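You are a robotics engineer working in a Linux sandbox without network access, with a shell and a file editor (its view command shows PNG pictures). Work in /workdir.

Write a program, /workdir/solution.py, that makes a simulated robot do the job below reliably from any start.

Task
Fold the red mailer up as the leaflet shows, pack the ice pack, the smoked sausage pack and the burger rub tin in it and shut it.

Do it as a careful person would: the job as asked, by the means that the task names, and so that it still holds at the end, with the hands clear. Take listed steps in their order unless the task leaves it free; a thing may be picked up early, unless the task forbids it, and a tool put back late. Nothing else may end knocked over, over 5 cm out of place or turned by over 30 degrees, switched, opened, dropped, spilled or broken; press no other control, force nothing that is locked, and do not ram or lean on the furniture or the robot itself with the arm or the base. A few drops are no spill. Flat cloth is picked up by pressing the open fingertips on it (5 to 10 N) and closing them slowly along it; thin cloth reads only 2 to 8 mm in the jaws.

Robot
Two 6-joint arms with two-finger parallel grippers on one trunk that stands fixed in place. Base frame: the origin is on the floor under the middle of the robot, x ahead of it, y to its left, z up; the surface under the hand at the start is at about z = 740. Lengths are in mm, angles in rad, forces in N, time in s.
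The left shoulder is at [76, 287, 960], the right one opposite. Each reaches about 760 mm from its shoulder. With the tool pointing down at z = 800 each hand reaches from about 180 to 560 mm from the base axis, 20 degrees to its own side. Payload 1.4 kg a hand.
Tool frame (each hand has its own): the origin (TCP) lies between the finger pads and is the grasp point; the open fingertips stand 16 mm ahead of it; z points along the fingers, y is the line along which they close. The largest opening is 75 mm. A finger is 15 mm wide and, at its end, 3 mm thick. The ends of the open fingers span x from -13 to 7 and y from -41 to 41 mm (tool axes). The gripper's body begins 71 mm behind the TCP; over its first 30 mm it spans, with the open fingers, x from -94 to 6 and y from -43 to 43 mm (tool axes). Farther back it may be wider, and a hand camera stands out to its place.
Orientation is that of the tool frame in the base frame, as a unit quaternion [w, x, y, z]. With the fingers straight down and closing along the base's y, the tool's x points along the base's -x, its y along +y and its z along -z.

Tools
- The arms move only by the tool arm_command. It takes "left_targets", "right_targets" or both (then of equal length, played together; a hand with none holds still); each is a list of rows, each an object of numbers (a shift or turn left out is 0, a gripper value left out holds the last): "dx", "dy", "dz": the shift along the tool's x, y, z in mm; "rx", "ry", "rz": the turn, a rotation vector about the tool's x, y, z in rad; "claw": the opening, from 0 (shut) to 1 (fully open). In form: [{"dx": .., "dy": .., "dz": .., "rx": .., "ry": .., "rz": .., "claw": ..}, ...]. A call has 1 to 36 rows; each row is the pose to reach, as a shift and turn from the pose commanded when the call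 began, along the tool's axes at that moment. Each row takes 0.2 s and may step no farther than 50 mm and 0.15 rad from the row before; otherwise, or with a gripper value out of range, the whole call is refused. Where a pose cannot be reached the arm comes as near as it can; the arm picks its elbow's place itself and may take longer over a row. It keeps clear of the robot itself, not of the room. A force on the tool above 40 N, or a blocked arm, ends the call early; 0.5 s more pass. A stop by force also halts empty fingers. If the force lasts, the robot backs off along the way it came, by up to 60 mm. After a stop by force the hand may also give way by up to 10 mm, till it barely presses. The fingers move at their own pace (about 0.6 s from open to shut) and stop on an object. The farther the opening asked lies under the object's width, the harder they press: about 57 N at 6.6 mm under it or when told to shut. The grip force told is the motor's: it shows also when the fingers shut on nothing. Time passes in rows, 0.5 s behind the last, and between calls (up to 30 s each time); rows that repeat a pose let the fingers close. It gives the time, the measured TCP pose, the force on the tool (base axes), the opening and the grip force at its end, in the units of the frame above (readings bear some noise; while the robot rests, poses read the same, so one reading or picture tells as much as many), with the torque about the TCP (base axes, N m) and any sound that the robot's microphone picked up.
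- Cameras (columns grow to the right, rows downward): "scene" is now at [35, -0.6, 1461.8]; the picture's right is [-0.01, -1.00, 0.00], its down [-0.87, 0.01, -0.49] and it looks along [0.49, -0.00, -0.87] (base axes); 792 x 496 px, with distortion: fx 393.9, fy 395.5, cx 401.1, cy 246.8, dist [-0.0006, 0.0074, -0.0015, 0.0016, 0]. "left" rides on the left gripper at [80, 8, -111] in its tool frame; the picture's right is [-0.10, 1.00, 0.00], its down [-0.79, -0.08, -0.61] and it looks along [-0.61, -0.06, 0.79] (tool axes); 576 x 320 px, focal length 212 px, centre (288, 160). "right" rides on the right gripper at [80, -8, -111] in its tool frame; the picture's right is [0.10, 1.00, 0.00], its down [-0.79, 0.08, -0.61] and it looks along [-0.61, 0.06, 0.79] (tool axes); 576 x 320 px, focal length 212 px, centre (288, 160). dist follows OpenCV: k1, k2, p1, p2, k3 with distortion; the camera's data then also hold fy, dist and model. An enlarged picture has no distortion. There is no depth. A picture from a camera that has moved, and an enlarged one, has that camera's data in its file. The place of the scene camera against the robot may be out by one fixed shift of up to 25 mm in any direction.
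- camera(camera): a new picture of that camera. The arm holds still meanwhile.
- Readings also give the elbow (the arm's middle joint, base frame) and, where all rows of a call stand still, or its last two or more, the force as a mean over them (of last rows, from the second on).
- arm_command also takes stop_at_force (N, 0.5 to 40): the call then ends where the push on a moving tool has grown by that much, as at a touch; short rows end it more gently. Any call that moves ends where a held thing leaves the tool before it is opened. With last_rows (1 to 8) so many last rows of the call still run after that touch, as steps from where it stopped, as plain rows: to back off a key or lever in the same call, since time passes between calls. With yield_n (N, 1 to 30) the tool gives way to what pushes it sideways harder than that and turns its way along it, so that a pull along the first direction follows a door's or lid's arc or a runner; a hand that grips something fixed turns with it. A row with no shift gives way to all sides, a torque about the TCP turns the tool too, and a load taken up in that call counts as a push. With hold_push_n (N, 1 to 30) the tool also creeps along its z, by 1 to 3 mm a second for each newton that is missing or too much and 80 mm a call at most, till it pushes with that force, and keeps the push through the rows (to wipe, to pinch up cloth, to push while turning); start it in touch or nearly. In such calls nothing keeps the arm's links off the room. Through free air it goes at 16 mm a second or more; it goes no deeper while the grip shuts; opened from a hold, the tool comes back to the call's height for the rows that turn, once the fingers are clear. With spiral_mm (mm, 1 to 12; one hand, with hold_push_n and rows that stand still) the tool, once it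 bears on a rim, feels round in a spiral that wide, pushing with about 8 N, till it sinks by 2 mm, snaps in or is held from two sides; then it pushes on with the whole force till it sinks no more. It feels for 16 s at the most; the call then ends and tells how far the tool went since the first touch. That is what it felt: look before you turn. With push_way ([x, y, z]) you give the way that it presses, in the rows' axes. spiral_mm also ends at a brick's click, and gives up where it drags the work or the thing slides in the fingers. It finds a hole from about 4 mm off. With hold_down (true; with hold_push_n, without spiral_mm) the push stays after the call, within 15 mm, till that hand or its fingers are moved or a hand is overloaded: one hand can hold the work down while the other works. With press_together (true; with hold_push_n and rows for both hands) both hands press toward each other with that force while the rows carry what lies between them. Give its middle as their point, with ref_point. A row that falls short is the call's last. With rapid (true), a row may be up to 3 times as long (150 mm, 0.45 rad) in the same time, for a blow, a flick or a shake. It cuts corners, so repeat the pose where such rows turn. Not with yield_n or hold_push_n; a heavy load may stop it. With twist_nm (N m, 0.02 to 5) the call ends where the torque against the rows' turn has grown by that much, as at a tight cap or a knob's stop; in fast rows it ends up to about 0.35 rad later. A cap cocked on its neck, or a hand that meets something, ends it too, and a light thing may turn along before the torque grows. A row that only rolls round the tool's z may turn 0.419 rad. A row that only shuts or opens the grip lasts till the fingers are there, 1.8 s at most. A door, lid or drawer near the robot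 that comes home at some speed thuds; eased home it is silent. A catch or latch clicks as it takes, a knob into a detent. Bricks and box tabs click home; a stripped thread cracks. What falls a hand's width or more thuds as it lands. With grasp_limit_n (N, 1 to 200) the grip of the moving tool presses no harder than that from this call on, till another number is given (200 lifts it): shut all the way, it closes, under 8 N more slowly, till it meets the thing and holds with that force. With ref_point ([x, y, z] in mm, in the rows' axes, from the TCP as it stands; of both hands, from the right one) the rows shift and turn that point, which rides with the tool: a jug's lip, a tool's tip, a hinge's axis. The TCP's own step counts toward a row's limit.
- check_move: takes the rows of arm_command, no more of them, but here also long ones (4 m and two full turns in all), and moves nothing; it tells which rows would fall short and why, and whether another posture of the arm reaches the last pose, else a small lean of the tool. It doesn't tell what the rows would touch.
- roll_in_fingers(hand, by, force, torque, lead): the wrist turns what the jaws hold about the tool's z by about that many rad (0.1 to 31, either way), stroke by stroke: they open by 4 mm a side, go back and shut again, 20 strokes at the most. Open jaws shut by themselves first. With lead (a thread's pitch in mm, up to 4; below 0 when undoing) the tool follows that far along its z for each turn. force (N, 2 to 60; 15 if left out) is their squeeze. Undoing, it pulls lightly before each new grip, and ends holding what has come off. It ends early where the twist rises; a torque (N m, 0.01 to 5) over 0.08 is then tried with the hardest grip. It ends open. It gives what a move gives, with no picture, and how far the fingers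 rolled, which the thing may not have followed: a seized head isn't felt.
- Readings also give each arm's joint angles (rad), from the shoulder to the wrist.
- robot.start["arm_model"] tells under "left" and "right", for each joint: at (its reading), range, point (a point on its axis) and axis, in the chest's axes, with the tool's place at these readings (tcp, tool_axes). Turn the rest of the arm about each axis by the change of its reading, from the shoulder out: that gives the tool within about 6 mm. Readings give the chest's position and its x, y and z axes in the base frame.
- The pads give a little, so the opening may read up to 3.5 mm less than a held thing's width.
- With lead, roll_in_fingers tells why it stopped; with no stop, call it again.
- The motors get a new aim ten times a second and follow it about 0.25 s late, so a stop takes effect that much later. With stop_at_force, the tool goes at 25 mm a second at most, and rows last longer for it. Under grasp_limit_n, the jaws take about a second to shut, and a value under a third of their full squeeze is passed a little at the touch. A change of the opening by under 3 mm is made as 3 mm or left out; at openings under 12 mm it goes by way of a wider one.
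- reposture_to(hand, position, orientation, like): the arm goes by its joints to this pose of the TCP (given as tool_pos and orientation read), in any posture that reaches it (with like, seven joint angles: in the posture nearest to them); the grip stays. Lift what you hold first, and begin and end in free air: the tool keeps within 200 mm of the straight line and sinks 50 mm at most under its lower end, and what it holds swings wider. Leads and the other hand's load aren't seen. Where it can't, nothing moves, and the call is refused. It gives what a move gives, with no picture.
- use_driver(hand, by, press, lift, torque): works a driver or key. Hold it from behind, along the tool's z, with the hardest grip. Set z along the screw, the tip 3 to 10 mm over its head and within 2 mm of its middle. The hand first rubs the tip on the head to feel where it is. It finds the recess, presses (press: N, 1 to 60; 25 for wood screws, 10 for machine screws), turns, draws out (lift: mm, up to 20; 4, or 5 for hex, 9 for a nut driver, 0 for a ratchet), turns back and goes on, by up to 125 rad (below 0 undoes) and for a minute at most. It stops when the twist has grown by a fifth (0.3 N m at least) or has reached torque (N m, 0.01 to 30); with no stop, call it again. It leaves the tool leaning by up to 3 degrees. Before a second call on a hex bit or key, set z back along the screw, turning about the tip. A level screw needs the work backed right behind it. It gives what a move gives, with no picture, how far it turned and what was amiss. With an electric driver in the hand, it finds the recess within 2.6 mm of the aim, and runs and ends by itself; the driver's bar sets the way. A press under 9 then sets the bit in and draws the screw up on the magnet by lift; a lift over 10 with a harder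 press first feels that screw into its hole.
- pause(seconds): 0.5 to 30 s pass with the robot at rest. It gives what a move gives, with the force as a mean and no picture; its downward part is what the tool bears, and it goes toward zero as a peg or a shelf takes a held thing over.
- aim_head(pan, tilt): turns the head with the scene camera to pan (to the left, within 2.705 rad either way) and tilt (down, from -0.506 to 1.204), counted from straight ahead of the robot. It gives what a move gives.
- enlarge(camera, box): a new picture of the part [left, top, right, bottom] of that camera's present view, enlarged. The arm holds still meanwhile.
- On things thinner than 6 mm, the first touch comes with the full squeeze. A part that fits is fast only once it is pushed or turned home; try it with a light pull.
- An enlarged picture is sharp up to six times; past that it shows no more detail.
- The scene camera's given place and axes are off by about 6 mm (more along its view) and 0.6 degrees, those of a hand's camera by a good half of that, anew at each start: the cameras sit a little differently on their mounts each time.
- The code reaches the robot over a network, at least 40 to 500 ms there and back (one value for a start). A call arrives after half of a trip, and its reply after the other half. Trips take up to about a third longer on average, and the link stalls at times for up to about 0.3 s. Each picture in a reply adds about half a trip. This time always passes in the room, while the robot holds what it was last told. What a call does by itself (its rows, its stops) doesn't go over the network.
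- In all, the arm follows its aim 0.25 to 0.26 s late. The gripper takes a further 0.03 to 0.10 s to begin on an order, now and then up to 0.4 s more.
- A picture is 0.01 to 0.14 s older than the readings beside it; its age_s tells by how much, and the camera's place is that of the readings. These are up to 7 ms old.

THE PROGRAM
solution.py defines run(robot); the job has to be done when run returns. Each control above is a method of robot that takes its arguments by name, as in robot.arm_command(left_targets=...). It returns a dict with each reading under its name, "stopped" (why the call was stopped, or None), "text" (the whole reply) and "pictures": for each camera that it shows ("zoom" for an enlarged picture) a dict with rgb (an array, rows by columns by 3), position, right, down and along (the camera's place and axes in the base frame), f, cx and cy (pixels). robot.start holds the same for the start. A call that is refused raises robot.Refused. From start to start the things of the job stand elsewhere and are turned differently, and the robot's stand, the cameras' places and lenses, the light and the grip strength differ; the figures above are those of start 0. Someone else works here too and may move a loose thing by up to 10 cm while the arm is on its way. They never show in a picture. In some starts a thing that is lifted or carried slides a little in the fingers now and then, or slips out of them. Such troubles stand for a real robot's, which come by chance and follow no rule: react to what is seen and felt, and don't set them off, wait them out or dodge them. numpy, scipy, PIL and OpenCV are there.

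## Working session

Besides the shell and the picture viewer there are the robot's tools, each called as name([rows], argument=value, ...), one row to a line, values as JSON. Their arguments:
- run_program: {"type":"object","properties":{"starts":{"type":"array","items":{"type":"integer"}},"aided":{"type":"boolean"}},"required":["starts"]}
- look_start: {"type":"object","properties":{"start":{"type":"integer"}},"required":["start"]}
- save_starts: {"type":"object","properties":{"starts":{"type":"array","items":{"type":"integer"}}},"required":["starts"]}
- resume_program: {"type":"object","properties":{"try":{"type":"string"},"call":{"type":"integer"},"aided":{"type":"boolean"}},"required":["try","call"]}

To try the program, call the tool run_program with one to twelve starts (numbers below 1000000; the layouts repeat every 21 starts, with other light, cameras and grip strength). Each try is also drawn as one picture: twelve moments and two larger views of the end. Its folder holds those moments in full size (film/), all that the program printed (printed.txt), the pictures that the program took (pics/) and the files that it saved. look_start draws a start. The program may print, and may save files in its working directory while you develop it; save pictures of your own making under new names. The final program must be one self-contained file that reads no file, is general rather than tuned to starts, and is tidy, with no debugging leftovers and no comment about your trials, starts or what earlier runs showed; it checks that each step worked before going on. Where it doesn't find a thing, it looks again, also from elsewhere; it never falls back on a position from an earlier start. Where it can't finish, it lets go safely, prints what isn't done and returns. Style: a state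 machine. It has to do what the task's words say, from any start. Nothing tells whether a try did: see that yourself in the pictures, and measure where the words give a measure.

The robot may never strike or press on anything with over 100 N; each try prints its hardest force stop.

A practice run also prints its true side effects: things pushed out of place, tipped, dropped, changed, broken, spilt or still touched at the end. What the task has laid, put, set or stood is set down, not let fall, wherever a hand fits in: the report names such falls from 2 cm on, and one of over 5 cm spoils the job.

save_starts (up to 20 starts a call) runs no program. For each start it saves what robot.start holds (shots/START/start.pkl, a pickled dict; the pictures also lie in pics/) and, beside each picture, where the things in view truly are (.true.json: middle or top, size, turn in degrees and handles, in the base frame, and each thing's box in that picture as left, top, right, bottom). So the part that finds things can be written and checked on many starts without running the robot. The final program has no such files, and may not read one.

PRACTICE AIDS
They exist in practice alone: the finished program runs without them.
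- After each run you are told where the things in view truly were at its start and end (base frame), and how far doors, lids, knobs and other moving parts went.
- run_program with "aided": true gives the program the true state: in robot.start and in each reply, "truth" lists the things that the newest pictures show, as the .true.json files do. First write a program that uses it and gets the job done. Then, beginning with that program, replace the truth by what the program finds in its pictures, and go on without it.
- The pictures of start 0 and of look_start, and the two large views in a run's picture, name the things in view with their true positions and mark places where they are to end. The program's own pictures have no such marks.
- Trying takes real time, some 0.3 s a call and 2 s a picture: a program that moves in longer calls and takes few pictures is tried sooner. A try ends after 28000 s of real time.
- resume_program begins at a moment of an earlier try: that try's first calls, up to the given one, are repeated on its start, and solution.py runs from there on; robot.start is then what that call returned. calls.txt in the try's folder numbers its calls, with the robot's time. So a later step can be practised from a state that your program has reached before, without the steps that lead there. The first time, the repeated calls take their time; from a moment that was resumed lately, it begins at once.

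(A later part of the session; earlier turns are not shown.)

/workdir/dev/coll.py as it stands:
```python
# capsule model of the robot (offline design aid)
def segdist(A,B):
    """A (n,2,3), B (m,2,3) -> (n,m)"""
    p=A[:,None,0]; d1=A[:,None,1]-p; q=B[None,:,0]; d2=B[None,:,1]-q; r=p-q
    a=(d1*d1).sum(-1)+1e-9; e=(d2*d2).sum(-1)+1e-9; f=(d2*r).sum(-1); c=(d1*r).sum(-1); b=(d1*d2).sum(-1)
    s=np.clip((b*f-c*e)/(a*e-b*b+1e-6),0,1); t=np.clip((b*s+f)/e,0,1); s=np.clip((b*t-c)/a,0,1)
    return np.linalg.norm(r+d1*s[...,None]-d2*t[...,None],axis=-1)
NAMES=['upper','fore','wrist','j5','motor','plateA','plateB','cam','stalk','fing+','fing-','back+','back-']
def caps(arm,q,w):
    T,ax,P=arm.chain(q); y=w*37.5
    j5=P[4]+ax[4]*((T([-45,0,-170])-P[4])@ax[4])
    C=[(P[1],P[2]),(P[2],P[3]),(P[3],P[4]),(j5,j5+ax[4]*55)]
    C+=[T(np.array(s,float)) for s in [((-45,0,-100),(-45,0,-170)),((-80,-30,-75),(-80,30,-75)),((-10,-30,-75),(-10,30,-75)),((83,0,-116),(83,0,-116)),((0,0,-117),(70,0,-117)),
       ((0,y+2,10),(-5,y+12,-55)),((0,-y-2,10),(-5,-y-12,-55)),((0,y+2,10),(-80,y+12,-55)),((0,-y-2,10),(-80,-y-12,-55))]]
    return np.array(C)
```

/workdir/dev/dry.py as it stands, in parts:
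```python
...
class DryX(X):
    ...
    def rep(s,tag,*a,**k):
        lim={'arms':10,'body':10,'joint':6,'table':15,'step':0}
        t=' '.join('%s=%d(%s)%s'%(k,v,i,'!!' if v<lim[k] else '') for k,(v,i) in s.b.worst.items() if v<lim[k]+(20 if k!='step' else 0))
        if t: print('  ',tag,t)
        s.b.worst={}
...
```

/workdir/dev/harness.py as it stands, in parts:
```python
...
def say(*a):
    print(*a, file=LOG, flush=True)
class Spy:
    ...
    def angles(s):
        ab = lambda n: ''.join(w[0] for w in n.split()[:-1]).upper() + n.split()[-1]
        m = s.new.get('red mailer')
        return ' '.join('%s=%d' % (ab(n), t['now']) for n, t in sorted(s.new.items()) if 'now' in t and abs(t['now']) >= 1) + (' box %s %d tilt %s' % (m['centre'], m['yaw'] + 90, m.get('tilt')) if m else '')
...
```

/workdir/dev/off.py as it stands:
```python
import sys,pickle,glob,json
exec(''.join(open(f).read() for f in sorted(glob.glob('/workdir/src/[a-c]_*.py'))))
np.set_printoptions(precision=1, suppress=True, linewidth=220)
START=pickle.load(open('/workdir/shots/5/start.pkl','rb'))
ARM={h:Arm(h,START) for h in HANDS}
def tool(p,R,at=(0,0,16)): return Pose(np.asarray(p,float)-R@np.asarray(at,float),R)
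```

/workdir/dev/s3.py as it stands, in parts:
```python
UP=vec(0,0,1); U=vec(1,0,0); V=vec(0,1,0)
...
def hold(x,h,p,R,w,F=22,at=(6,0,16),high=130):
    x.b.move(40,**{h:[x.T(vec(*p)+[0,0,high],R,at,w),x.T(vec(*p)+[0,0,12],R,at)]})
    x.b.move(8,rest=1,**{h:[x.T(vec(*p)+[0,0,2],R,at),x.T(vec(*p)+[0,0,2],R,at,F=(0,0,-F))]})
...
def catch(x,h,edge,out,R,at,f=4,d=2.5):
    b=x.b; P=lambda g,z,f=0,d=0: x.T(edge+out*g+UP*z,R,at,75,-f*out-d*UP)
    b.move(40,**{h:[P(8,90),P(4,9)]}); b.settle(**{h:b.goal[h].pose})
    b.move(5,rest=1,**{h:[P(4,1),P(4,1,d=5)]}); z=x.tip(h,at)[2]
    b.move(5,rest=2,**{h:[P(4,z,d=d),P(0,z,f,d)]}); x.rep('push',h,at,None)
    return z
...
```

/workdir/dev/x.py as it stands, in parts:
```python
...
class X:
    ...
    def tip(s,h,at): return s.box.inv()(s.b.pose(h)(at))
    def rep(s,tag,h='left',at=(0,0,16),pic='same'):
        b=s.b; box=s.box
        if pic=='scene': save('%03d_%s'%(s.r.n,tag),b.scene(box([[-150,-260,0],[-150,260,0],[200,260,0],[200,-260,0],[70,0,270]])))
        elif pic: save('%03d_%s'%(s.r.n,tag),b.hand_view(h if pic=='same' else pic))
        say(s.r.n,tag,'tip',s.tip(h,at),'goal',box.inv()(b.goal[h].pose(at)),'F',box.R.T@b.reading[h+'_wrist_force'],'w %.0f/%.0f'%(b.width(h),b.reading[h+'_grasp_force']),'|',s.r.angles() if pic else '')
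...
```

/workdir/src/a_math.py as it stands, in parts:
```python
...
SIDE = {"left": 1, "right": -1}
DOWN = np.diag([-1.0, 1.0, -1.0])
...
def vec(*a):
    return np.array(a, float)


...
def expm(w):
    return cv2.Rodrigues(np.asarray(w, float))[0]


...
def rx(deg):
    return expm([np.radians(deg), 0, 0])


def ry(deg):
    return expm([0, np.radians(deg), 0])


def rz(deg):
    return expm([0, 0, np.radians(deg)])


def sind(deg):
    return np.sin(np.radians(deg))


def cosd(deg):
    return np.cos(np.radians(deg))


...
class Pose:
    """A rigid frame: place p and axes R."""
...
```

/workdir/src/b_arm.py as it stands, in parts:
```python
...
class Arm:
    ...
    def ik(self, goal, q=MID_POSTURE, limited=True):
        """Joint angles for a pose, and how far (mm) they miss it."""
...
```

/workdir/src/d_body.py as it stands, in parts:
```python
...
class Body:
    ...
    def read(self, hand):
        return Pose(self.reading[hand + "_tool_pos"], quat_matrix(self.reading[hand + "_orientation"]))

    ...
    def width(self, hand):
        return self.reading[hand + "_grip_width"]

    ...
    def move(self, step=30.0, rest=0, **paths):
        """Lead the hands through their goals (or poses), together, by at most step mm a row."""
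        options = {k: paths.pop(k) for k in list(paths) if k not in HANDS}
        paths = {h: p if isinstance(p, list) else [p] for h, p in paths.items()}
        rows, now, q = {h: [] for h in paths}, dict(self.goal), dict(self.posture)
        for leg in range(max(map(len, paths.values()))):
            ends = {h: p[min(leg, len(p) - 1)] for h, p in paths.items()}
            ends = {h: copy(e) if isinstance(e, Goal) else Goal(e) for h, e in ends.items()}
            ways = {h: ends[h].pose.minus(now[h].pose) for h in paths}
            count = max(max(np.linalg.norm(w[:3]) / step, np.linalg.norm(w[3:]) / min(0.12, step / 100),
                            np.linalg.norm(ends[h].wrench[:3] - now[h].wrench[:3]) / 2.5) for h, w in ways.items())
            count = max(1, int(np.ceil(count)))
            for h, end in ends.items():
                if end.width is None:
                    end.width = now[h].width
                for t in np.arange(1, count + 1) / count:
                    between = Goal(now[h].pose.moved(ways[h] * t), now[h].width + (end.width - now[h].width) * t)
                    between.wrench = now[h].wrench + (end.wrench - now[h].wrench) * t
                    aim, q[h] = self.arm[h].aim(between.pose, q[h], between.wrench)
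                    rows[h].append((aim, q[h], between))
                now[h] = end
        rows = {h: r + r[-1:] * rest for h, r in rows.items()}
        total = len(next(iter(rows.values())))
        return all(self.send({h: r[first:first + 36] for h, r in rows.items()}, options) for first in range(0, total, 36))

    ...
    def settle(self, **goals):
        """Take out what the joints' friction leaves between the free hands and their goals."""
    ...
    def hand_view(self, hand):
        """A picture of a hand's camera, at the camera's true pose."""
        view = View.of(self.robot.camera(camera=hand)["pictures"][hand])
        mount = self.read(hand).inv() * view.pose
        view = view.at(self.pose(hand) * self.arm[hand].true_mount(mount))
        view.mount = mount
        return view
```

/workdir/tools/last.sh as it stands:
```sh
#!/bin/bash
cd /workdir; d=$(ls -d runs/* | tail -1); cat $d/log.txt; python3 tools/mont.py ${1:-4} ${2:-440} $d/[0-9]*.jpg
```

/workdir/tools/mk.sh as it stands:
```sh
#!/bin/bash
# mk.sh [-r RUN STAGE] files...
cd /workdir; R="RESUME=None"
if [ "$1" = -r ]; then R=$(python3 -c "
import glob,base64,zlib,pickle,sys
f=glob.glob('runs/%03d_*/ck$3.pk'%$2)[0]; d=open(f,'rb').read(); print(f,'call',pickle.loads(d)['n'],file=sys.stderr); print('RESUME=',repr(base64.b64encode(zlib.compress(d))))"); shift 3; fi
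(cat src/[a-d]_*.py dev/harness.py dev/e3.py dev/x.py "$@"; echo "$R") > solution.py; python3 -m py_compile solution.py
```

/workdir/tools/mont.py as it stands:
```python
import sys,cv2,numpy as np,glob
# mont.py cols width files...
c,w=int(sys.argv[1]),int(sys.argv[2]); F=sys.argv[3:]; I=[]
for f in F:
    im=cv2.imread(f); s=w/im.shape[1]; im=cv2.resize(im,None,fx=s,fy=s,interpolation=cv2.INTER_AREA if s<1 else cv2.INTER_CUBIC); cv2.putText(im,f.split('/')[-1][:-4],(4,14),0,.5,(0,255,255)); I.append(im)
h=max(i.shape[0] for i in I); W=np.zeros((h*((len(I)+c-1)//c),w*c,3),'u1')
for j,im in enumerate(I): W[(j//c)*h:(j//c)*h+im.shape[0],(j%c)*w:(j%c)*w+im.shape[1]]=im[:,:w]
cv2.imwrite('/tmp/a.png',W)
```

```bash
cd /workdir; tools/last.sh 5 380
```

```text
16 look |  box [379.0, 24.0, 742.0] 4 tilt 0
27 look |  box [377.0, 24.0, 741.0] 3 tilt 0
38 look |  box [376.0, 24.0, 742.0] 2 tilt 0
== checkpoint 1 call 38 t 47.9
54 push tip [-131.4   43.3    0.7] goal [-134.1   45.     0.5] F [-6.1  3.2  1.8] w 75/0 | 
    front tip [-94.4  33.4  40.6] goal [-125.    45.    34.3] lag -31.3 f 5.8 soft 6.5 F [-0.2  0.7 -0.4]
    front tip [-89.1  41.7  40.1] goal [-99.9  45.   38. ] lag -10.8 f 1.7 soft 7.0 F [ 0.5 -1.4 -0.3]
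    front tip [-69.6  42.6  39.1] goal [-79.1  45.   38. ] lag -9.5 f 1.5 soft 7.5 F [ 1.9 -3.2 -1.4]
61 front tip [-69.6  42.6  39.1] goal [-79.1  45.   38. ] F [ 1.9 -3.2 -1.4] w 40/0 |  box [377.0, 23.0, 741.0] 2 tilt 0
== checkpoint 2 call 61 t 75.1
68 free tip [-79.   50.2  25.8] goal [-79.6  50.   26. ] F [0.3 0.6 1.3] w 37/0 |  box [377.0, 23.0, 741.0] 2 tilt 0
70 grip tip [-79.4  51.1  24.6] goal [-79.6  50.   26. ] F [-0.1  1.5 -0.2] w 0/32 | 
73 turn tip [-51.2  53.7  14.9] goal [-55.1  50.   26.9] F [-2.3  1.3  0. ] w 0/31 |  box [377.0, 23.0, 741.0] 2 tilt 0
76 pitch tip [-79.4  55.   21.8] goal [-73.3  50.   28.5] F [ 2.4 -1.7 -0.6] w 0/31 |  box [377.0, 23.0, 741.0] 2 tilt 0
== checkpoint 3 call 76 t 94.0
79 pre tip [ 162.2 -180.6   22.5] goal [ 165. -180.   22.] F [-1.4 -0.1  2. ] w 0/43 |  box [377.0, 23.0, 741.0] 2 tilt 0
82 under tip [162.2 -84.5  32.5] goal [165.  -85.   34.7] F [ 4.2  0.7 -2.4] w 0/43 |  box [377.0, 23.0, 741.0] 2 tilt 0
87 open tip [-75.3  52.7  94.1] goal [-72.3  50.   98.7] F [ 1.3 -0.3 -1.7] w 30/0 |  box [377.0, 23.0, 741.0] 2 tilt 0
92 held tip [-17.8  60.8  -1.8] goal [-12.6  49.4   4. ] F [-0.2  0.5 24.9] w 10/0 |  box [377.0, 23.0, 741.0] 2 tilt 0
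    back tip [101.8 -80.1  92.1] goal [113.6 -85.   93. ] lag -10.3 f 2.4 soft 4.5 F [-1.1  0.3 -0.6]
    back tip [ 55.6 -85.5 101.4] goal [ 60.3 -85.  105. ] lag -5.1 f 1.0 soft 5.2 F [ 2.7 -0.3 -2.4]
    back tip [ 22.1 -86.4  93.9] goal [ 28.2 -85.   98.6] lag -7.4 f 1.0 soft 5.4 F [ 4.5  0.1 -1.3]
99 a110 tip [ 22.1 -86.4  93.9] goal [ 28.2 -85.   98.6] F [ 4.5  0.1 -1.3] w 0/43 |  box [377.0, 23.0, 741.0] 2 tilt 0
102 rel tip [  96.8 -200.2   99.6] goal [  96.6 -200.   100.1] F [-3.4  0.5  0.4] w 0/43 |  box [377.0, 23.0, 741.0] 2 tilt 0
== checkpoint 4 call 102 t 122.7
    ear tip [  22.4 -103.    34.4] goal [  24.5 -107.    33. ] lag -4.0 f 1.8 soft 2.8 F [ 1.4 -0.5 -2.1]
    ear tip [ 28.1 -89.3  33.6] goal [ 27.1 -90.4  33. ] lag -1.4 f 0.7 soft 3.0 F [ 3.  -0.2 -4.3]
109 ear tip [ 28.1 -89.3  33.6] goal [ 27.1 -90.4  33. ] F [ 3.  -0.2 -4.3] w 0/43 |  box [377.0, 23.0, 741.0] 2 tilt 0
    ear tip [ -23.3 -107.    38.2] goal [ -24.5 -112.    33. ] lag -5.0 f 1.8 soft 3.6 F [-2.1  0.5  0.6]
    ear tip [-26.3 -93.9  36.7] goal [-25.1 -95.   33. ] lag -1.5 f 0.7 soft 3.7 F [-3.  -0.6  2.1]
118 ear tip [-26.3 -93.9  36.7] goal [-25.1 -95.   33. ] F [-3.  -0.6  2.1] w 0/43 |  box [377.0, 23.0, 741.0] 2 tilt 0
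121 ears tip [ -30.1 -202.4   86.5] goal [ -27.7 -202.1   88. ] F [ 3.8  0.3 -3.2] w 0/43 |  box [377.0, 23.0, 741.0] 2 tilt 0
130 look |  box [377.0, 23.0, 741.0] 2 tilt 0
== checkpoint 5 call 130 t 157.1
    ear tip [ 22.5 103.4  34.7] goal [ 24.5 107.   33. ] lag -3.6 f 1.8 soft 2.3 F [-1.4  1.8  1. ]
    ear tip [30.2 89.2 35.5] goal [27.1 90.4 33. ] lag -2.3 f 0.7 soft 2.4 F [2.2 1.8 1.7]
141 ear tip [30.2 89.2 35.5] goal [27.1 90.4 33. ] F [2.2 1.8 1.7] w 0/44 |  box [377.0, 23.0, 741.0] 2 tilt 0
    ear tip [-24.8 108.   35.1] goal [-24.5 112.   33. ] lag -4.0 f 1.8 soft 3.3 F [-2.   0.2  0.7]
    ear tip [-27.3  93.9  33.9] goal [-25.1  95.   33. ] lag -1.9 f 0.8 soft 3.6 F [-1.2  0.1  0.9]
150 ear tip [-27.3  93.9  33.9] goal [-25.1  95.   33. ] F [-1.2  0.1  0.9] w 0/43 |  box [377.0, 23.0, 741.0] 2 tilt 0
153 ears tip [-30.3 200.1  85.1] goal [-27.7 202.1  88. ] F [-2.  -1.2 -1.8] w 0/43 |  box [377.0, 23.0, 741.0] 2 tilt 0
== checkpoint 6 call 153 t 187.9
```

```bash
cd /workdir; cat > dev/e11.py <<'E'
def s_try(x):
    b,T=x.b,x.T; h='left'; v=45; H=vec(-66.5,v,0); L=67.6; at=(0,-37.5,16)
    hold(x,'right',(40,38,0),ry(15)@rx(45)@rz(45)@DOWN,0)
    way=lambda a: vec(-cosd(a),0,sind(a)); nrm=lambda a: vec(sind(a),0,cosd(a))
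    for lean,f,fr,ft,angs in ((8,4,4.5,3.7,(5,10,17)),(8,3,3,3.7,(5,10,17)),(8,3,3,0,(5,10,17)),(8,2,2,3.7,(5,10,17)),(4,3,3,3.7,(5,10,17)),(14,3,3,3.7,(5,10,17)),(8,3,3,3.7,(17,)),(8,3,4.5,2,(17,)),(8,3,6,2,(17,))):
        R=ry(-lean)@rz(-90)@DOWN; say('---',lean,f,fr,ft)
        z=catch(x,h,H-U*L,-U,R,at,f)
        for a in angs:
            b.move(12,left=[T(H+L*way(k)+UP*z,R,at,75,-(f+(fr-f)*k/17)*way(k)+ft*k/19*nrm(k)) for k in ((a,) if len(angs)>1 else (8,17))]); x.rep('a%d'%a,h,at)
        b.move(20,left=T(H-U*(L+10)+UP*25,R,at))
STAGES=[s_drag,s_try]
E
sed -i 's/    b.move(40,\*\*{h:\[P(8,90),P(4,9)\]})/    b.move(40,**{h:[P(8,90),P(4,9)] if x.tip(h,at)[2]>60 else P(4,9)})/' dev/s3.py
tools/mk.sh -r 27 1 dev/q5.py dev/s3.py dev/e11.py
```

```text
runs/027_start5/ck1.pk call 38
```

resume_program(try="runs/027_start5", call=38, aided=true)

```text
start 5: the program ran to its end; ended at 189 s after 165 calls; force stops 0; side effects: order box is still touched; picture: runs/028_start5/film.png
truly, at the start (base frame, mm): red mailer middle [392.0, 21.0, 741.0], turned -81.0 degrees; ice pack middle [523.0, -243.0, 749.0], turned 84.0 degrees; red mailer inside top [396.0, 22.0, 743.0], turned -81.0 degrees; smoked sausage pack middle [309.0, 390.0, 749.0], turned 0.0 degrees; burger rub tin middle [394.0, -354.0, 749.0], turned -58.0 degrees; red mailer right front ear middle [317.0, -128.0, 741.0], turned to -0.0 degrees (shut 90.0, open 0.0); red mailer right wall top middle [422.0, -156.0, 741.0], turned to 0.0 degrees (shut 90.0, open 0.0); red mailer right inner wall middle [428.0, -192.0, 741.0], turned to 0.0 degrees (shut 90.0, open 0.0); red mailer right outer wall middle [416.0, -119.0, 741.0], turned to 0.0 degrees (shut 90.0, open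 0.0); red mailer left front ear middle [272.0, 138.0, 741.0], turned to -0.0 degrees (shut 90.0, open 0.0); red mailer left outer wall middle [369.0, 162.0, 741.0], turned to 0.0 degrees (shut 90.0, open 0.0); red mailer left wall top middle [363.0, 199.0, 741.0], turned to 0.0 degrees (shut 90.0, open 0.0); red mailer right back ear middle [513.0, -96.0, 741.0], turned to 0.0 degrees (shut 90.0, open 0.0); red mailer front wall middle [293.0, 5.0, 741.0], turned to 0.0 degrees (shut 90.0, open 0.0); red mailer left inner wall middle [357.0, 235.0, 741.0], turned to 0.0 degrees (shut 90.0, open 0.0); red mailer left back ear middle [468.0, 171.0, 741.0], turned to 0.0 degrees (shut 90.0, open 0.0)
truly, at the end (base frame, mm): red mailer middle [377.0, 23.0, 741.0], turned -88.0 degrees; ice pack middle [523.0, -243.0, 749.0], turned 84.0 degrees; red mailer inside top [381.0, 24.0, 743.0], turned -88.0 degrees; smoked sausage pack middle [309.0, 390.0, 749.0], turned 0.0 degrees; burger rub tin middle [394.0, -354.0, 749.0], turned -58.0 degrees; red mailer back wall middle [478.0, 28.0, 742.0], turned to 0.0 degrees (shut 90.0, open 0.0); red mailer front wall middle [277.0, 19.0, 742.0], turned to -0.0 degrees (shut 90.0, open 0.0); red mailer left front ear middle [273.0, 154.0, 742.0], turned to 0.8 degrees (shut 90.0, open 0.0); red mailer left back ear middle [471.0, 162.0, 742.0], turned to 0.1 degrees (shut 90.0, open 0.0); red mailer left outer wall middle [371.0, 166.0, 742.0], turned to 0.1 degrees (shut 90.0, open 0.0); red mailer lid middle [577.0, 32.0, 742.0], turned to -0.0 degrees (shut 90.0, open 0.0); red mailer left wall top middle [370.0, 203.0, 742.0], turned to -0.1 degrees (shut 90.0, open 0.0); red mailer right back ear middle [482.0, -107.0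, 742.0], turned to 0.0 degrees (shut 90.0, open 0.0); red mailer left lid wing middle [573.0, 154.0, 742.0], turned to 0.0 degrees (shut 90.0, open 0.0); red mailer right outer wall middle [383.0, -119.0, 742.0], turned to 0.0 degrees (shut 90.0, open 0.0); red mailer right front ear middle [284.0, -116.0, 742.0], turned to 0.5 degrees (shut 90.0, open 0.0)
truly, parts that move: red mailer right front ear turns from 90 (shut) to 0 (open) degrees: -0 at the start, -0 to 0.7 on the way, 0.5 at the end; red mailer right wall top turns from 90 (shut) to 0 (open) degrees: 0 at the start, 0 to 0 on the way, -0 at the end; red mailer right inner wall turns from 90 (shut) to 0 (open) degrees: 0 at the start, 0 to 0 on the way, -0 at the end; red mailer right outer wall turns from 90 (shut) to 0 (open) degrees: 0 at the start, 0 to 0.1 on the way, 0 at the end; red mailer left front ear turns from 90 (shut) to 0 (open) degrees: -0 at the start, -0 to 0.9 on the way, 0.8 at the end; red mailer left outer wall turns from 90 (shut) to 0 (open) degrees: 0 at the start, 0 to 0.2 on the way, 0.1 at the end; red mailer left wall top turns from 90 (shut) to 0 (open) degrees: 0 at the start, -0.1 to 0 on the way, -0.1 at the end; red mailer right back ear turns from 90 (shut) to 0 (open) degrees: 0 at the start, 0 to 0 on the way, 0 at the end
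```

```bash
cd /workdir; cat $(ls -d runs/* | tail -1)/log.txt | sed 's/ box.*//; s/w 75.0//'
```

```text
--- 8 4 4.5 3.7
54 push tip [-132.    43.9    0.5] goal [-134.1   45.     0.5] F [-4.8  1.2 -0.1]  | 
57 a5 tip [-131.6   43.6    3.8] goal [-133.8   45.     6.3] F [-2.5 -5.4 -4.6]  | Fwall=2
60 a10 tip [-131.3   43.6    8.8] goal [-133.1   45.    12.2] F [-3.9  0.  -2.5]  | Fwall=6
63 a17 tip [-112.4   39.3   20.4] goal [-131.1   45.    20.2] F [-0.2 -1.4 -1.8]  | 
--- 8 3 3 3.7
73 push tip [-132.3   43.9    0.4] goal [-134.1   45.     0.4] F [-4.3  0.6  2.1]  | 
76 a5 tip [-131.9   43.7    2.4] goal [-133.8   45.     6.3] F [-3.2  0.3 -1.9]  | Fwall=1
79 a10 tip [-131.2   43.8    8.6] goal [-133.1   45.    12.2] F [ 0.1 -5.9 -3.8]  | Fwall=6
82 a17 tip [-112.5   38.7   24.3] goal [-131.1   45.    20.2] F [-0.3 -0.1 -1.6]  | 
--- 8 3 3 0
94 push tip [-135.3   44.8    0.5] goal [-134.1   45.     0.4] F [-4.9 -0.   3.6]  | 
97 a5 tip [-132.2   43.5    1.8] goal [-133.8   45.     6.3] F [-3.  -0.7 -1.3]  | 
100 a10 tip [-131.7   43.5    6.3] goal [-133.1   45.    12.1] F [-2.7  0.5 -2. ]  | Fwall=4
103 a17 tip [-119.9   39.9   18.9] goal [-131.1   45.    20.2] F [-0.6 -0.4 -1.2]  | 
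--- 8 2 2 3.7
113 push tip [-132.4   43.6    1.5] goal [-134.1   45.     0.3] F [-1.7  0.5  1.7]  | 
116 a5 tip [-132.4   44.     5.2] goal [-133.8   45.     6.2] F [-0.8 -0.6 -2.3]  | Fwall=1
119 a10 tip [-121.6   39.4   14.8] goal [-133.1   45.    12.1] F [-0.4 -0.6 -1. ]  | Fwall=1
122 a17 tip [-113.2   39.7   24.1] goal [-131.1   45.    20.1] F [-0.2 -0.1 -0.9]  | Fwall=1
--- 4 3 3 3.7
132 push tip [-131.6   44.6    0.4] goal [-134.1   45.     0.2] F [-3.2  0.6  1. ]  | 
135 a5 tip [-131.7   44.3    3.3] goal [-133.8   45.     6.1] F [-3.   0.3 -2.5]  | Fwall=3
138 a10 tip [-130.7   44.2    8.8] goal [-133.1   45.    11.9] F [-1.3 -1.6 -4.6]  | Fwall=7
141 a17 tip [-129.3   44.4   16.9] goal [-131.1   45.    20. ] F [-6.4  1.7 -3.8]  | Bwall=1 Fwall=11
--- 14 3 3 3.7
153 push tip [-131.9   44.3    0.9] goal [-134.1   45.     0.6] F [-3.6  1.2  2.1]  | 
156 a5 tip [-131.5   44.2    4.2] goal [-133.8   45.     6.5] F [-2.7  0.2 -1.3]  | Fwall=2
159 a10 tip [-123.    41.4   13.8] goal [-133.1   45.    12.3] F [-0.4 -1.  -1.8]  | 
162 a17 tip [-109.7   37.7   26.4] goal [-131.1   45.    20.4] F [-0.5 -1.2 -0.9]  | 
--- 8 3 3 3.7
172 push tip [-131.8   43.4    0.4] goal [-134.1   45.     0.3] F [-3.8  1.6  1.7]  | 
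175 a17 tip [-129.4   43.1   15.4] goal [-131.1   45.    20.1] F [-3.3 -1.4 -3.8]  | Fwall=11
--- 8 3 4.5 2
185 push tip [-131.5   44.9    0.4] goal [-134.1   45.     0.5] F [-3.8  1.2  2.2]  | 
188 a17 tip [-129.4   44.4   13.8] goal [-131.1   45.    20.2] F [-5.8 -0.1 -4.1]  | Fwall=10
--- 8 3 6 2
198 push tip [-131.4   43.     0.4] goal [-134.1   45.     0.5] F [-4.1  0.7  2.3]  | 
201 a17 tip [-128.7   42.4   15.6] goal [-131.1   45.    20.2] F [-6.8 -0.3 -3.3]  | Fwall=11
== checkpoint 2 call 203 t 189.2
```

```bash
cd /workdir; cat > dev/e11.py <<'E'
def s_try(x):
    b,T=x.b,x.T; h='left'; v=45; H=vec(-66.5,v,0); L=67.6; at=(0,-37.5,16)
    hold(x,'right',(40,38,0),ry(15)@rx(45)@rz(45)@DOWN,0)
    way=lambda a: vec(-cosd(a),0,sind(a))
    for lean,f,fh in ((3,3,3),(3,3,5),(3,3,7),(0,3,5),(0,3,7),(-2,3,5),(6,3,7),(3,3,9),(3,5,9),(3,3,12)):
        R=ry(-lean)@rz(-90)@DOWN; say('---',lean,f,fh)
        z=catch(x,h,H-U*L,-U,R,at,f)
        b.move(12,left=[T(H+L*way(k)+UP*z,R,at,75,U*(f+(fh-f)*t)+UP*t*2) for k,t in ((7,.6),(14,1))]); x.rep('a',h,at)
        for k in range(2): b.robot.pause(seconds=3); b.hand_view(h); say('     ',x.r.angles())
        b.move(20,left=T(H-U*(L+10)+UP*25,R,at))
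STAGES=[s_drag,s_try]
E
python3 - <<'E'
s=open('/workdir/src/d_body.py').read()
s=s.replace("now[h].wrench[:3]) / 2.5)","now[h].wrench[:3]) / 5)")
open('/workdir/src/d_body.py','w').write(s)
E
tools/mk.sh -r 27 1 dev/q5.py dev/s3.py dev/e11.py
```

```text
runs/027_start5/ck1.pk call 38
```

resume_program(try="runs/027_start5", call=38, aided=true)

```text
start 5: the program ran to its end; ended at 56 s after 5 calls; force stops 0; side effects: order box is still touched; picture: runs/029_start5/film.png
truly, at the start (base frame, mm): red mailer middle [392.0, 21.0, 741.0], turned -81.0 degrees; ice pack middle [523.0, -243.0, 749.0], turned 84.0 degrees; red mailer inside top [396.0, 22.0, 743.0], turned -81.0 degrees; smoked sausage pack middle [309.0, 390.0, 749.0], turned 0.0 degrees; burger rub tin middle [394.0, -354.0, 749.0], turned -58.0 degrees; red mailer right front ear middle [317.0, -128.0, 741.0], turned to -0.0 degrees (shut 90.0, open 0.0); red mailer right wall top middle [422.0, -156.0, 741.0], turned to 0.0 degrees (shut 90.0, open 0.0); red mailer right inner wall middle [428.0, -192.0, 741.0], turned to 0.0 degrees (shut 90.0, open 0.0); red mailer right outer wall middle [416.0, -119.0, 741.0], turned to 0.0 degrees (shut 90.0, open 0.0); red mailer left front ear middle [272.0, 138.0, 741.0], turned to -0.0 degrees (shut 90.0, open 0.0); red mailer left outer wall middle [369.0, 162.0, 741.0], turned to 0.0 degrees (shut 90.0, open 0.0); red mailer left wall top middle [363.0, 199.0, 741.0], turned to 0.0 degrees (shut 90.0, open 0.0); red mailer right back ear middle [513.0, -96.0, 741.0], turned to 0.0 degrees (shut 90.0, open 0.0); red mailer front wall middle [293.0, 5.0, 741.0], turned to 0.0 degrees (shut 90.0, open 0.0); red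 mailer left inner wall middle [357.0, 235.0, 741.0], turned to 0.0 degrees (shut 90.0, open 0.0); red mailer left back ear middle [468.0, 171.0, 741.0], turned to 0.0 degrees (shut 90.0, open 0.0)
truly, at the end (base frame, mm): red mailer middle [376.0, 24.0, 741.0], turned -88.0 degrees; ice pack middle [523.0, -243.0, 749.0], turned 84.0 degrees; red mailer inside top [380.0, 24.0, 743.0], turned -88.0 degrees; smoked sausage pack middle [309.0, 390.0, 749.0], turned 0.0 degrees; burger rub tin middle [394.0, -354.0, 749.0], turned -58.0 degrees; red mailer back wall middle [477.0, 28.0, 741.0], turned to 0.0 degrees (shut 90.0, open 0.0); red mailer left back ear middle [469.0, 163.0, 742.0], turned to 0.0 degrees (shut 90.0, open 0.0); red mailer left outer wall middle [370.0, 166.0, 742.0], turned to 0.0 degrees (shut 90.0, open 0.0); red mailer lid middle [575.0, 32.0, 741.0], turned to -0.0 degrees (shut 90.0, open 0.0); red mailer front wall middle [276.0, 19.0, 742.0], turned to 0.0 degrees (shut 90.0, open 0.0); red mailer left wall top middle [368.0, 203.0, 742.0], turned to -0.0 degrees (shut 90.0, open 0.0); red mailer right back ear middle [481.0, -107.0, 742.0], turned to 0.0 degrees (shut 90.0, open 0.0); red mailer left lid wing middle [571.0, 155.0, 742.0], turned to 0.0 degrees (shut 90.0, open 0.0); red mailer right outer wall middle [382.0, -119.0, 742.0], turned to 0.0 degrees (shut 90.0, open 0.0); red mailer left front ear middle [271.0, 154.0, 742.0], turned to 0.0 degrees (shut 90.0, open 0.0); red mailer left inner wall middle [367.0, 240.0, 742.0], turned to -0.0 degrees (shut 90.0, open 0.0)
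truly, parts that move: red mailer right front ear turns from 90 (shut) to 0 (open) degrees: -0 at the start, -0 to -0 on the way, 0 at the end; red mailer right wall top turns from 90 (shut) to 0 (open) degrees: 0 at the start, 0 to 0 on the way, -0 at the end; red mailer right inner wall turns from 90 (shut) to 0 (open) degrees: 0 at the start, 0 to 0 on the way, -0 at the end; red mailer right outer wall turns from 90 (shut) to 0 (open) degrees: 0 at the start, 0 to 0 on the way, 0 at the end; red mailer left front ear turns from 90 (shut) to 0 (open) degrees: -0 at the start, -0 to -0 on the way, 0 at the end; red mailer left outer wall turns from 90 (shut) to 0 (open) degrees: 0 at the start, 0 to 0 on the way, 0 at the end; red mailer left wall top turns from 90 (shut) to 0 (open) degrees: 0 at the start, 0 to 0 on the way, -0 at the end; red mailer right back ear turns from 90 (shut) to 0 (open) degrees: 0 at the start, 0 to 0 on the way, 0 at the end
```

```bash
cd /workdir; cat $(ls -d runs/* | tail -1)/log.txt | sed 's/ box.*//; s/w 75.0//; s/goal [^]]*]//' | tr '\n' ' ' | sed 's/---/\n/g; s/  */ /g'
```

```text
 3 3 3 ['File "solution.py", line 699, in s_try', 'File "solution.py", line 628, in catch'] <run_path>.OutOfReach: left hand would fall short: row 12 (row 12: the arm would meet the other arm; short by 8.0 mm and 0.017 rad; another posture of the arm reaches the last pose) 
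```

```bash
cd /workdir; cat > /tmp/t.py <<'E'
exec(open('/workdir/dev/off.py').read()); exec(open('/workdir/dev/coll.py').read())
RAD=np.array([45,45,45,40,30,14,12,15,8,7,8,5,5.])
box=Pose([376,24,740],rz(2)); out=[]
def C(h,T,w):
    a=ARM[h]; q,e=a.ik(box*T); m=np.degrees(np.minimum(q-a.limits[:,0],a.limits[:,1]-q)).min()
    return caps(a,q,w/75),e,m,np.degrees(q)
L=C('left',tool([-138,45,20],ry(-3)@rz(-90)@DOWN,(0,-37.5,16)),75); print(L[0][:4].reshape(4,6),L[1:])
for R,p in ((ry(15)@rx(45)@rz(45),(40,38)),(rx(45)@rz(45),(40,38)),(rx(52)@rz(20),(40,38)),(ry(-15)@rx(50)@rz(20),(40,38)),(rx(52),(40,38)),(ry(15)@rx(50),(40,38)),(rx(45)@rz(90),(40,38))):
    Rr=C('right',tool([*p,0],R@DOWN,(6,0,16)),0); d=segdist(L[0],Rr[0])-RAD[:,None]-RAD; k=d.argmin(); print(Rr[0][1:3].ravel(),'%.1f %.0f'%Rr[1:3],round(d.min()),NAMES[k//13],NAMES[k%13])
print(np.degrees(ARM['left'].limits).T)
E
python3 /tmp/t.py
```

```text
[[  72.   283.9  960.   152.9  174.2 1186. ]
 [ 152.9  174.2 1186.   264.6   22.9 1018. ]
 [ 264.6   22.9 1018.   289.4  -10.6  945.2]
 [ 266.4   20.5  944.1  299.1  -23.7  945.7]] (np.float64(0.0031847656943600937), np.float64(55.24801446848651), array([ 53.6,  31.1, 114.5,  32.8,  92.5, -34.5]))
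[ 283.8 -164.3 1066.3  475.7  -48.   951.   475.7  -48.   951.   524.8  -18.1  890. ] 0.0 43 46 j5 fore
[ 257.1 -169.5 1111.4  425.1  -58.2  959.6  425.1  -58.2  959.6  482.8  -19.9  912.3] 0.0 51 32 j5 fore
[ 271.9 -179.  1099.8  433.4  -86.9  929.4  433.4  -86.9  929.4  495.7  -51.2  886. ] 0.0 44 43 back+ cam
[ 250.9 -179.  1125.2  390.2  -90.6  934.3  390.2  -90.6  934.3  456.1  -48.8  903.7] 0.0 53 23 j5 fore
[ 278.5 -181.9 1092.6  437.5  -96.   916.6  437.5  -96.   916.6  499.8  -62.2  871.8] 0.0 43 18 back+ cam
[ 296.4 -177.8 1055.9  480.1  -82.9  911.5  480.1  -82.9  911.5  531.8  -56.1  851.2] 0.0 38 31 back+ cam
[ 235.5 -167.7 1132.6  388.5  -52.3  968.6  388.5  -52.3  968.6  445.2   -9.5  924. ] 0.0 53 8 j5 fore
[[-148.  -88.    2.  -88.    2. -118.]
 [ 173.  118.  175.   88.  178.  118.]]
```

```bash
cd /workdir; python3 - <<'E'
s=open('dev/s3.py').read()
s=s.replace("[P(8,90),P(4,9)] if x.tip(h,at)[2]>60 else P(4,9)","[x.T(edge+V*SIDE[h]*60+UP*70,R,at,75),P(6,30),P(4,9)] if x.tip(h,at)[2]>60 else P(4,9)")
s=s.replace("hold(x,'right',(40,38,0),ry(15)@rx(45)@rz(45)@DOWN,0)","hold(x,'right',(45,38,0),ry(22)@rx(45)@rz(40)@DOWN,0)")
open('dev/s3.py','w').write(s)
E
sed -i "s/(40,38,0),ry(15)@rx(45)@rz(45)/(45,38,0),ry(22)@rx(45)@rz(40)/" dev/e11.py; sed -i "s/'arms':10/'arms':30/" dev/dry.py; python3 dev/dry.py "376 24 2" dev/s3.py -s 1 3; tools/mk.sh -r 27 1 dev/q5.py dev/s3.py dev/e11.py
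```

```text
box 376 24 2
   push arms=37(j5/fore) joint=7(r4) table=25(rknuckle)
   front arms=31(j5/fore)
   free joint=6(r4) table=25(rknuckle)
   rows 102 calls 15runs/027_start5/ck1.pk call 38
```

resume_program(try="runs/027_start5", call=38, aided=true)

```text
start 5: the program ran to its end; ended at 115 s after 54 calls; force stops 0; side effects: order box is still touched; order box front is still touched; picture: runs/030_start5/film.png
truly, at the start (base frame, mm): red mailer middle [392.0, 21.0, 741.0], turned -81.0 degrees; ice pack middle [523.0, -243.0, 749.0], turned 84.0 degrees; red mailer inside top [396.0, 22.0, 743.0], turned -81.0 degrees; smoked sausage pack middle [309.0, 390.0, 749.0], turned 0.0 degrees; burger rub tin middle [394.0, -354.0, 749.0], turned -58.0 degrees; red mailer right front ear middle [317.0, -128.0, 741.0], turned to -0.0 degrees (shut 90.0, open 0.0); red mailer right wall top middle [422.0, -156.0, 741.0], turned to 0.0 degrees (shut 90.0, open 0.0); red mailer right inner wall middle [428.0, -192.0, 741.0], turned to 0.0 degrees (shut 90.0, open 0.0); red mailer right outer wall middle [416.0, -119.0, 741.0], turned to 0.0 degrees (shut 90.0, open 0.0); red mailer left front ear middle [272.0, 138.0, 741.0], turned to -0.0 degrees (shut 90.0, open 0.0); red mailer left outer wall middle [369.0, 162.0, 741.0], turned to 0.0 degrees (shut 90.0, open 0.0); red mailer left wall top middle [363.0, 199.0, 741.0], turned to 0.0 degrees (shut 90.0, open 0.0); red mailer right back ear middle [513.0, -96.0, 741.0], turned to 0.0 degrees (shut 90.0, open 0.0); red mailer front wall middle [293.0, 5.0, 741.0], turned to 0.0 degrees (shut 90.0, open 0.0); red mailer left inner wall middle [357.0, 235.0, 741.0], turned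 to 0.0 degrees (shut 90.0, open 0.0); red mailer left back ear middle [468.0, 171.0, 741.0], turned to 0.0 degrees (shut 90.0, open 0.0)
truly, at the end (base frame, mm): red mailer middle [377.0, 24.0, 742.0], turned -88.0 degrees; ice pack middle [523.0, -243.0, 749.0], turned 84.0 degrees; red mailer inside top [381.0, 24.0, 743.0], turned -88.0 degrees; smoked sausage pack middle [309.0, 390.0, 749.0], turned 0.0 degrees; burger rub tin middle [394.0, -354.0, 749.0], turned -58.0 degrees; red mailer front wall middle [277.0, 19.0, 747.0], turned to 8.2 degrees (shut 90.0, open 0.0); red mailer back wall middle [478.0, 28.0, 741.0], turned to 0.1 degrees (shut 90.0, open 0.0); red mailer left front ear middle [273.0, 154.0, 746.0], turned to 0.0 degrees (shut 90.0, open 0.0); red mailer left back ear middle [471.0, 162.0, 742.0], turned to 0.0 degrees (shut 90.0, open 0.0); red mailer left outer wall middle [371.0, 166.0, 742.0], turned to 0.0 degrees (shut 90.0, open 0.0); red mailer lid middle [576.0, 32.0, 742.0], turned to -0.0 degrees (shut 90.0, open 0.0); red mailer left wall top middle [370.0, 203.0, 742.0], turned to -0.0 degrees (shut 90.0, open 0.0); red mailer right back ear middle [482.0, -107.0, 742.0], turned to 0.0 degrees (shut 90.0, open 0.0); red mailer left lid wing middle [572.0, 154.0, 742.0], turned to 0.0 degrees (shut 90.0, open 0.0); red mailer right outer wall middle [383.0, -119.0, 742.0], turned to 0.0 degrees (shut 90.0, open 0.0); red mailer right front ear middle [284.0, -115.0, 746.0], turned to 0.0 degrees (shut 90.0, open 0.0)
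truly, parts that move: red mailer right front ear turns from 90 (shut) to 0 (open) degrees: -0 at the start, -0 to -0 on the way, 0 at the end; red mailer right wall top turns from 90 (shut) to 0 (open) degrees: 0 at the start, 0 to 0 on the way, -0 at the end; red mailer right inner wall turns from 90 (shut) to 0 (open) degrees: 0 at the start, 0 to 0 on the way, -0 at the end; red mailer right outer wall turns from 90 (shut) to 0 (open) degrees: 0 at the start, 0 to 0 on the way, 0 at the end; red mailer left front ear turns from 90 (shut) to 0 (open) degrees: -0 at the start, -0 to -0 on the way, 0 at the end; red mailer left outer wall turns from 90 (shut) to 0 (open) degrees: 0 at the start, 0 to 0 on the way, 0 at the end; red mailer left wall top turns from 90 (shut) to 0 (open) degrees: 0 at the start, 0 to 0 on the way, -0 at the end; red mailer right back ear turns from 90 (shut) to 0 (open) degrees: 0 at the start, 0 to 0 on the way, 0 at the end
```

```bash
cd /workdir; cat $(ls -d runs/* | tail -1)/log.txt | sed 's/ box.*//; s/w 75.0//; s/goal [^]]*]//' | tr '\n' ' ' | sed 's/---/\n/g; s/  */ /g'
```

```text
 3 3 3 50 push tip [-132.7 44.1 0.2] F [-3.8 2.4 2.3] | 53 a tip [-122.5 38.4 18.6] F [ 0.3 -0.3 -1.4] | 
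 3 3 5 67 push tip [-132.2 43.5 0.3] F [-4.4 0.8 1.9] | 70 a tip [-130.2 42.9 13.2] F [-4.8 -0.1 -5.8] | Fwall=9 Fwall=9 Fwall=9 
 3 3 7 84 push tip [-131.9 44. 0.1] F [-2.6 0.6 2. ] | TEXT 86 ['left hand out of reach, approached as far as the arm can: row 2 (row 2: the arm would meet the other arm; short by 4.0 mm and 0.017 rad)'] 87 a tip [-129.9 43.3 10.5] F [-6.3 0.6 -3.4] w 75/1 | Fwall=8 Fwall=8 Fwall=8 ['File "solution.py", line 702, in s_try', 'File "solution.py", line 439, in move'] <run_path>.OutOfReach: left hand would fall short: row 1 (row 1: the arm would meet the other arm; short by 21.0 mm and 0.017 rad; no clear posture reaches the last pose from here; it does with the tool turned by [-0.035, 0.262, -0.017] rad about the base axes) 
```

```bash
cd /workdir
cat > dev/e12.py <<'E'
def pinch(x,h,H,out,L,R0,top,a0=0,press=22,grip=13,t0=-2,back=False,ff=.4):
    b,T=x.b,x.T; axis=np.cross(out,UP); sy=-np.sign(R0[:,1]@out); Rot=lambda a: expm(axis*np.radians(a))@R0
    w=75; at=vec(0,sy*w/2,16); mid=vec(0,sy*4,16); p=H+out*min(-3,L*cosd(a0)+3.5-w)+UP*2.3
    b.move(40,**{h:([T(p+UP*90,Rot(t0),at,w)] if x.tip(h,at)[2]>70 else [])+[T(p+UP*9,Rot(t0),at,w)]}); b.settle(**{h:b.goal[h].pose})
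    b.move(6,**{h:[T(p,Rot(t0),at),T(p,Rot(t0),at,F=-UP*9,fat=mid)]})
    say('  down',x.tip(h,at),x.tip(h,at*[1,-1,1]))
    b.move(6,rest=3,grasp_limit_n=7,**{h:T(p,Rot(t0),at,40,F=-UP*9,fat=mid)}); w=b.width(h); at=vec(0,sy*w/2,16); p=x.tip(h,at); say('  shut',w,p,x.tip(h,at*[1,-1,1]))
    F=-UP*press-out*grip*ff
    b.move(6,**{h:T(p,Rot(t0),at,40,F=-UP*press,fat=mid)})
    b.move(6,rest=2,grasp_limit_n=grip,**{h:T(p,Rot(t0),at,38,F=-UP*press-out*grip*ff*.5,fat=mid)}); say('  firm',b.width(h),b.reading[h+'_grasp_force'],x.tip(h,at),x.tip(h,at*[1,-1,1]))
    b.move(10,**{h:[T(p,Rot(3),at,F=F),T(p,Rot(top+2),at,F=F)]}); x.rep('top',h,at)
    if back: b.move(10,**{h:T(p,Rot(5),at,F=-UP*9)}); top=5
    b.move(10,rest=1,grasp_limit_n=200,**{h:[T(p,Rot(top),at,F=-UP*5),T(p,Rot(top),at,75,F=-UP*2)]})
    at=vec(0,sy*37.5,16); b.move(20,**{h:[T(p+UP*15+out*6,Rot(top*.7),at),T(p+UP*25+out*10,Rot(0),at)]})
def s_try(x):
    H=vec(-66.5,50,0); R=rz(-90)@DOWN
    for press,grip,t0 in ((14,9,-2),(22,13,-2),(22,13,0),(22,13,-4),(26,18,-2),(22,10,-2)):
        say('---',press,grip,t0); pinch(x,'left',H,-U,67.6,R,15,0,press,grip,t0,True)
    for a0 in (0,15,33):
        say('--- full',a0); pinch(x,'left',H,-U,67.6,R,36,a0); x.rep('rel')
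STAGES=[s_drag,s_try]
E
tools/mk.sh -r 27 1 dev/q5.py dev/s3.py dev/e12.py
```

```text
runs/027_start5/ck1.pk call 38
```

resume_program(try="runs/027_start5", call=38, aided=true)

```text
start 5: the program ran to its end; ended at 253 s after 190 calls; force stops 0; side effects: none; picture: runs/031_start5/film.png
truly, at the start (base frame, mm): red mailer middle [392.0, 21.0, 741.0], turned -81.0 degrees; ice pack middle [523.0, -243.0, 749.0], turned 84.0 degrees; red mailer inside top [396.0, 22.0, 743.0], turned -81.0 degrees; smoked sausage pack middle [309.0, 390.0, 749.0], turned 0.0 degrees; burger rub tin middle [394.0, -354.0, 749.0], turned -58.0 degrees; red mailer right front ear middle [317.0, -128.0, 741.0], turned to -0.0 degrees (shut 90.0, open 0.0); red mailer right wall top middle [422.0, -156.0, 741.0], turned to 0.0 degrees (shut 90.0, open 0.0); red mailer right inner wall middle [428.0, -192.0, 741.0], turned to 0.0 degrees (shut 90.0, open 0.0); red mailer right outer wall middle [416.0, -119.0, 741.0], turned to 0.0 degrees (shut 90.0, open 0.0); red mailer left front ear middle [272.0, 138.0, 741.0], turned to -0.0 degrees (shut 90.0, open 0.0); red mailer left outer wall middle [369.0, 162.0, 741.0], turned to 0.0 degrees (shut 90.0, open 0.0); red mailer left wall top middle [363.0, 199.0, 741.0], turned to 0.0 degrees (shut 90.0, open 0.0); red mailer right back ear middle [513.0, -96.0, 741.0], turned to 0.0 degrees (shut 90.0, open 0.0); red mailer front wall middle [293.0, 5.0, 741.0], turned to 0.0 degrees (shut 90.0, open 0.0); red mailer left inner wall middle [357.0, 235.0, 741.0], turned to 0.0 degrees (shut 90.0, open 0.0); red mailer left back ear middle [468.0, 171.0, 741.0], turned to 0.0 degrees (shut 90.0, open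 0.0)
truly, at the end (base frame, mm): red mailer middle [391.0, 40.0, 742.0], turned -89.0 degrees; ice pack middle [523.0, -243.0, 749.0], turned 84.0 degrees; red mailer inside top [395.0, 40.0, 743.0], turned -89.0 degrees; smoked sausage pack middle [309.0, 390.0, 749.0], turned 0.0 degrees; burger rub tin middle [394.0, -354.0, 749.0], turned -58.0 degrees; red mailer front wall middle [294.0, 37.0, 755.0], turned to 23.5 degrees (shut 90.0, open 0.0); red mailer left front ear middle [292.0, 172.0, 755.0], turned to 0.2 degrees (shut 90.0, open 0.0); red mailer left outer wall middle [388.0, 182.0, 742.0], turned to 0.2 degrees (shut 90.0, open 0.0); red mailer right front ear middle [298.0, -97.0, 755.0], turned to 0.2 degrees (shut 90.0, open 0.0); red mailer left wall top middle [387.0, 220.0, 742.0], turned to 0.0 degrees (shut 90.0, open 0.0); red mailer right outer wall middle [395.0, -103.0, 742.0], turned to 0.1 degrees (shut 90.0, open 0.0); red mailer left inner wall middle [386.0, 257.0, 742.0], turned to 0.0 degrees (shut 90.0, open 0.0); red mailer back wall middle [492.0, 42.0, 742.0], turned to -0.0 degrees (shut 90.0, open 0.0); red mailer right wall top middle [396.0, -140.0, 742.0], turned to -0.0 degrees (shut 90.0, open 0.0); red mailer left back ear middle [487.0, 177.0, 742.0], turned to 0.1 degrees (shut 90.0, open 0.0); red mailer right inner wall middle [397.0, -177.0, 742.0], turned to -0.0 degrees (shut 90.0, open 0.0)
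truly, parts that move: red mailer right front ear turns from 90 (shut) to 0 (open) degrees: -0 at the start, -0 to 0.2 on the way, 0.2 at the end; red mailer right wall top turns from 90 (shut) to 0 (open) degrees: 0 at the start, 0 to 0 on the way, -0 at the end; red mailer right inner wall turns from 90 (shut) to 0 (open) degrees: 0 at the start, 0 to 0 on the way, -0 at the end; red mailer right outer wall turns from 90 (shut) to 0 (open) degrees: 0 at the start, 0 to 0.7 on the way, 0.1 at the end; red mailer left front ear turns from 90 (shut) to 0 (open) degrees: -0 at the start, -0 to 0.2 on the way, 0.2 at the end; red mailer left outer wall turns from 90 (shut) to 0 (open) degrees: 0 at the start, 0 to 0.7 on the way, 0.2 at the end; red mailer left wall top turns from 90 (shut) to 0 (open) degrees: 0 at the start, 0 to 0 on the way, 0 at the end; red mailer right back ear turns from 90 (shut) to 0 (open) degrees: 0 at the start, 0 to 0 on the way, 0 at the end
```

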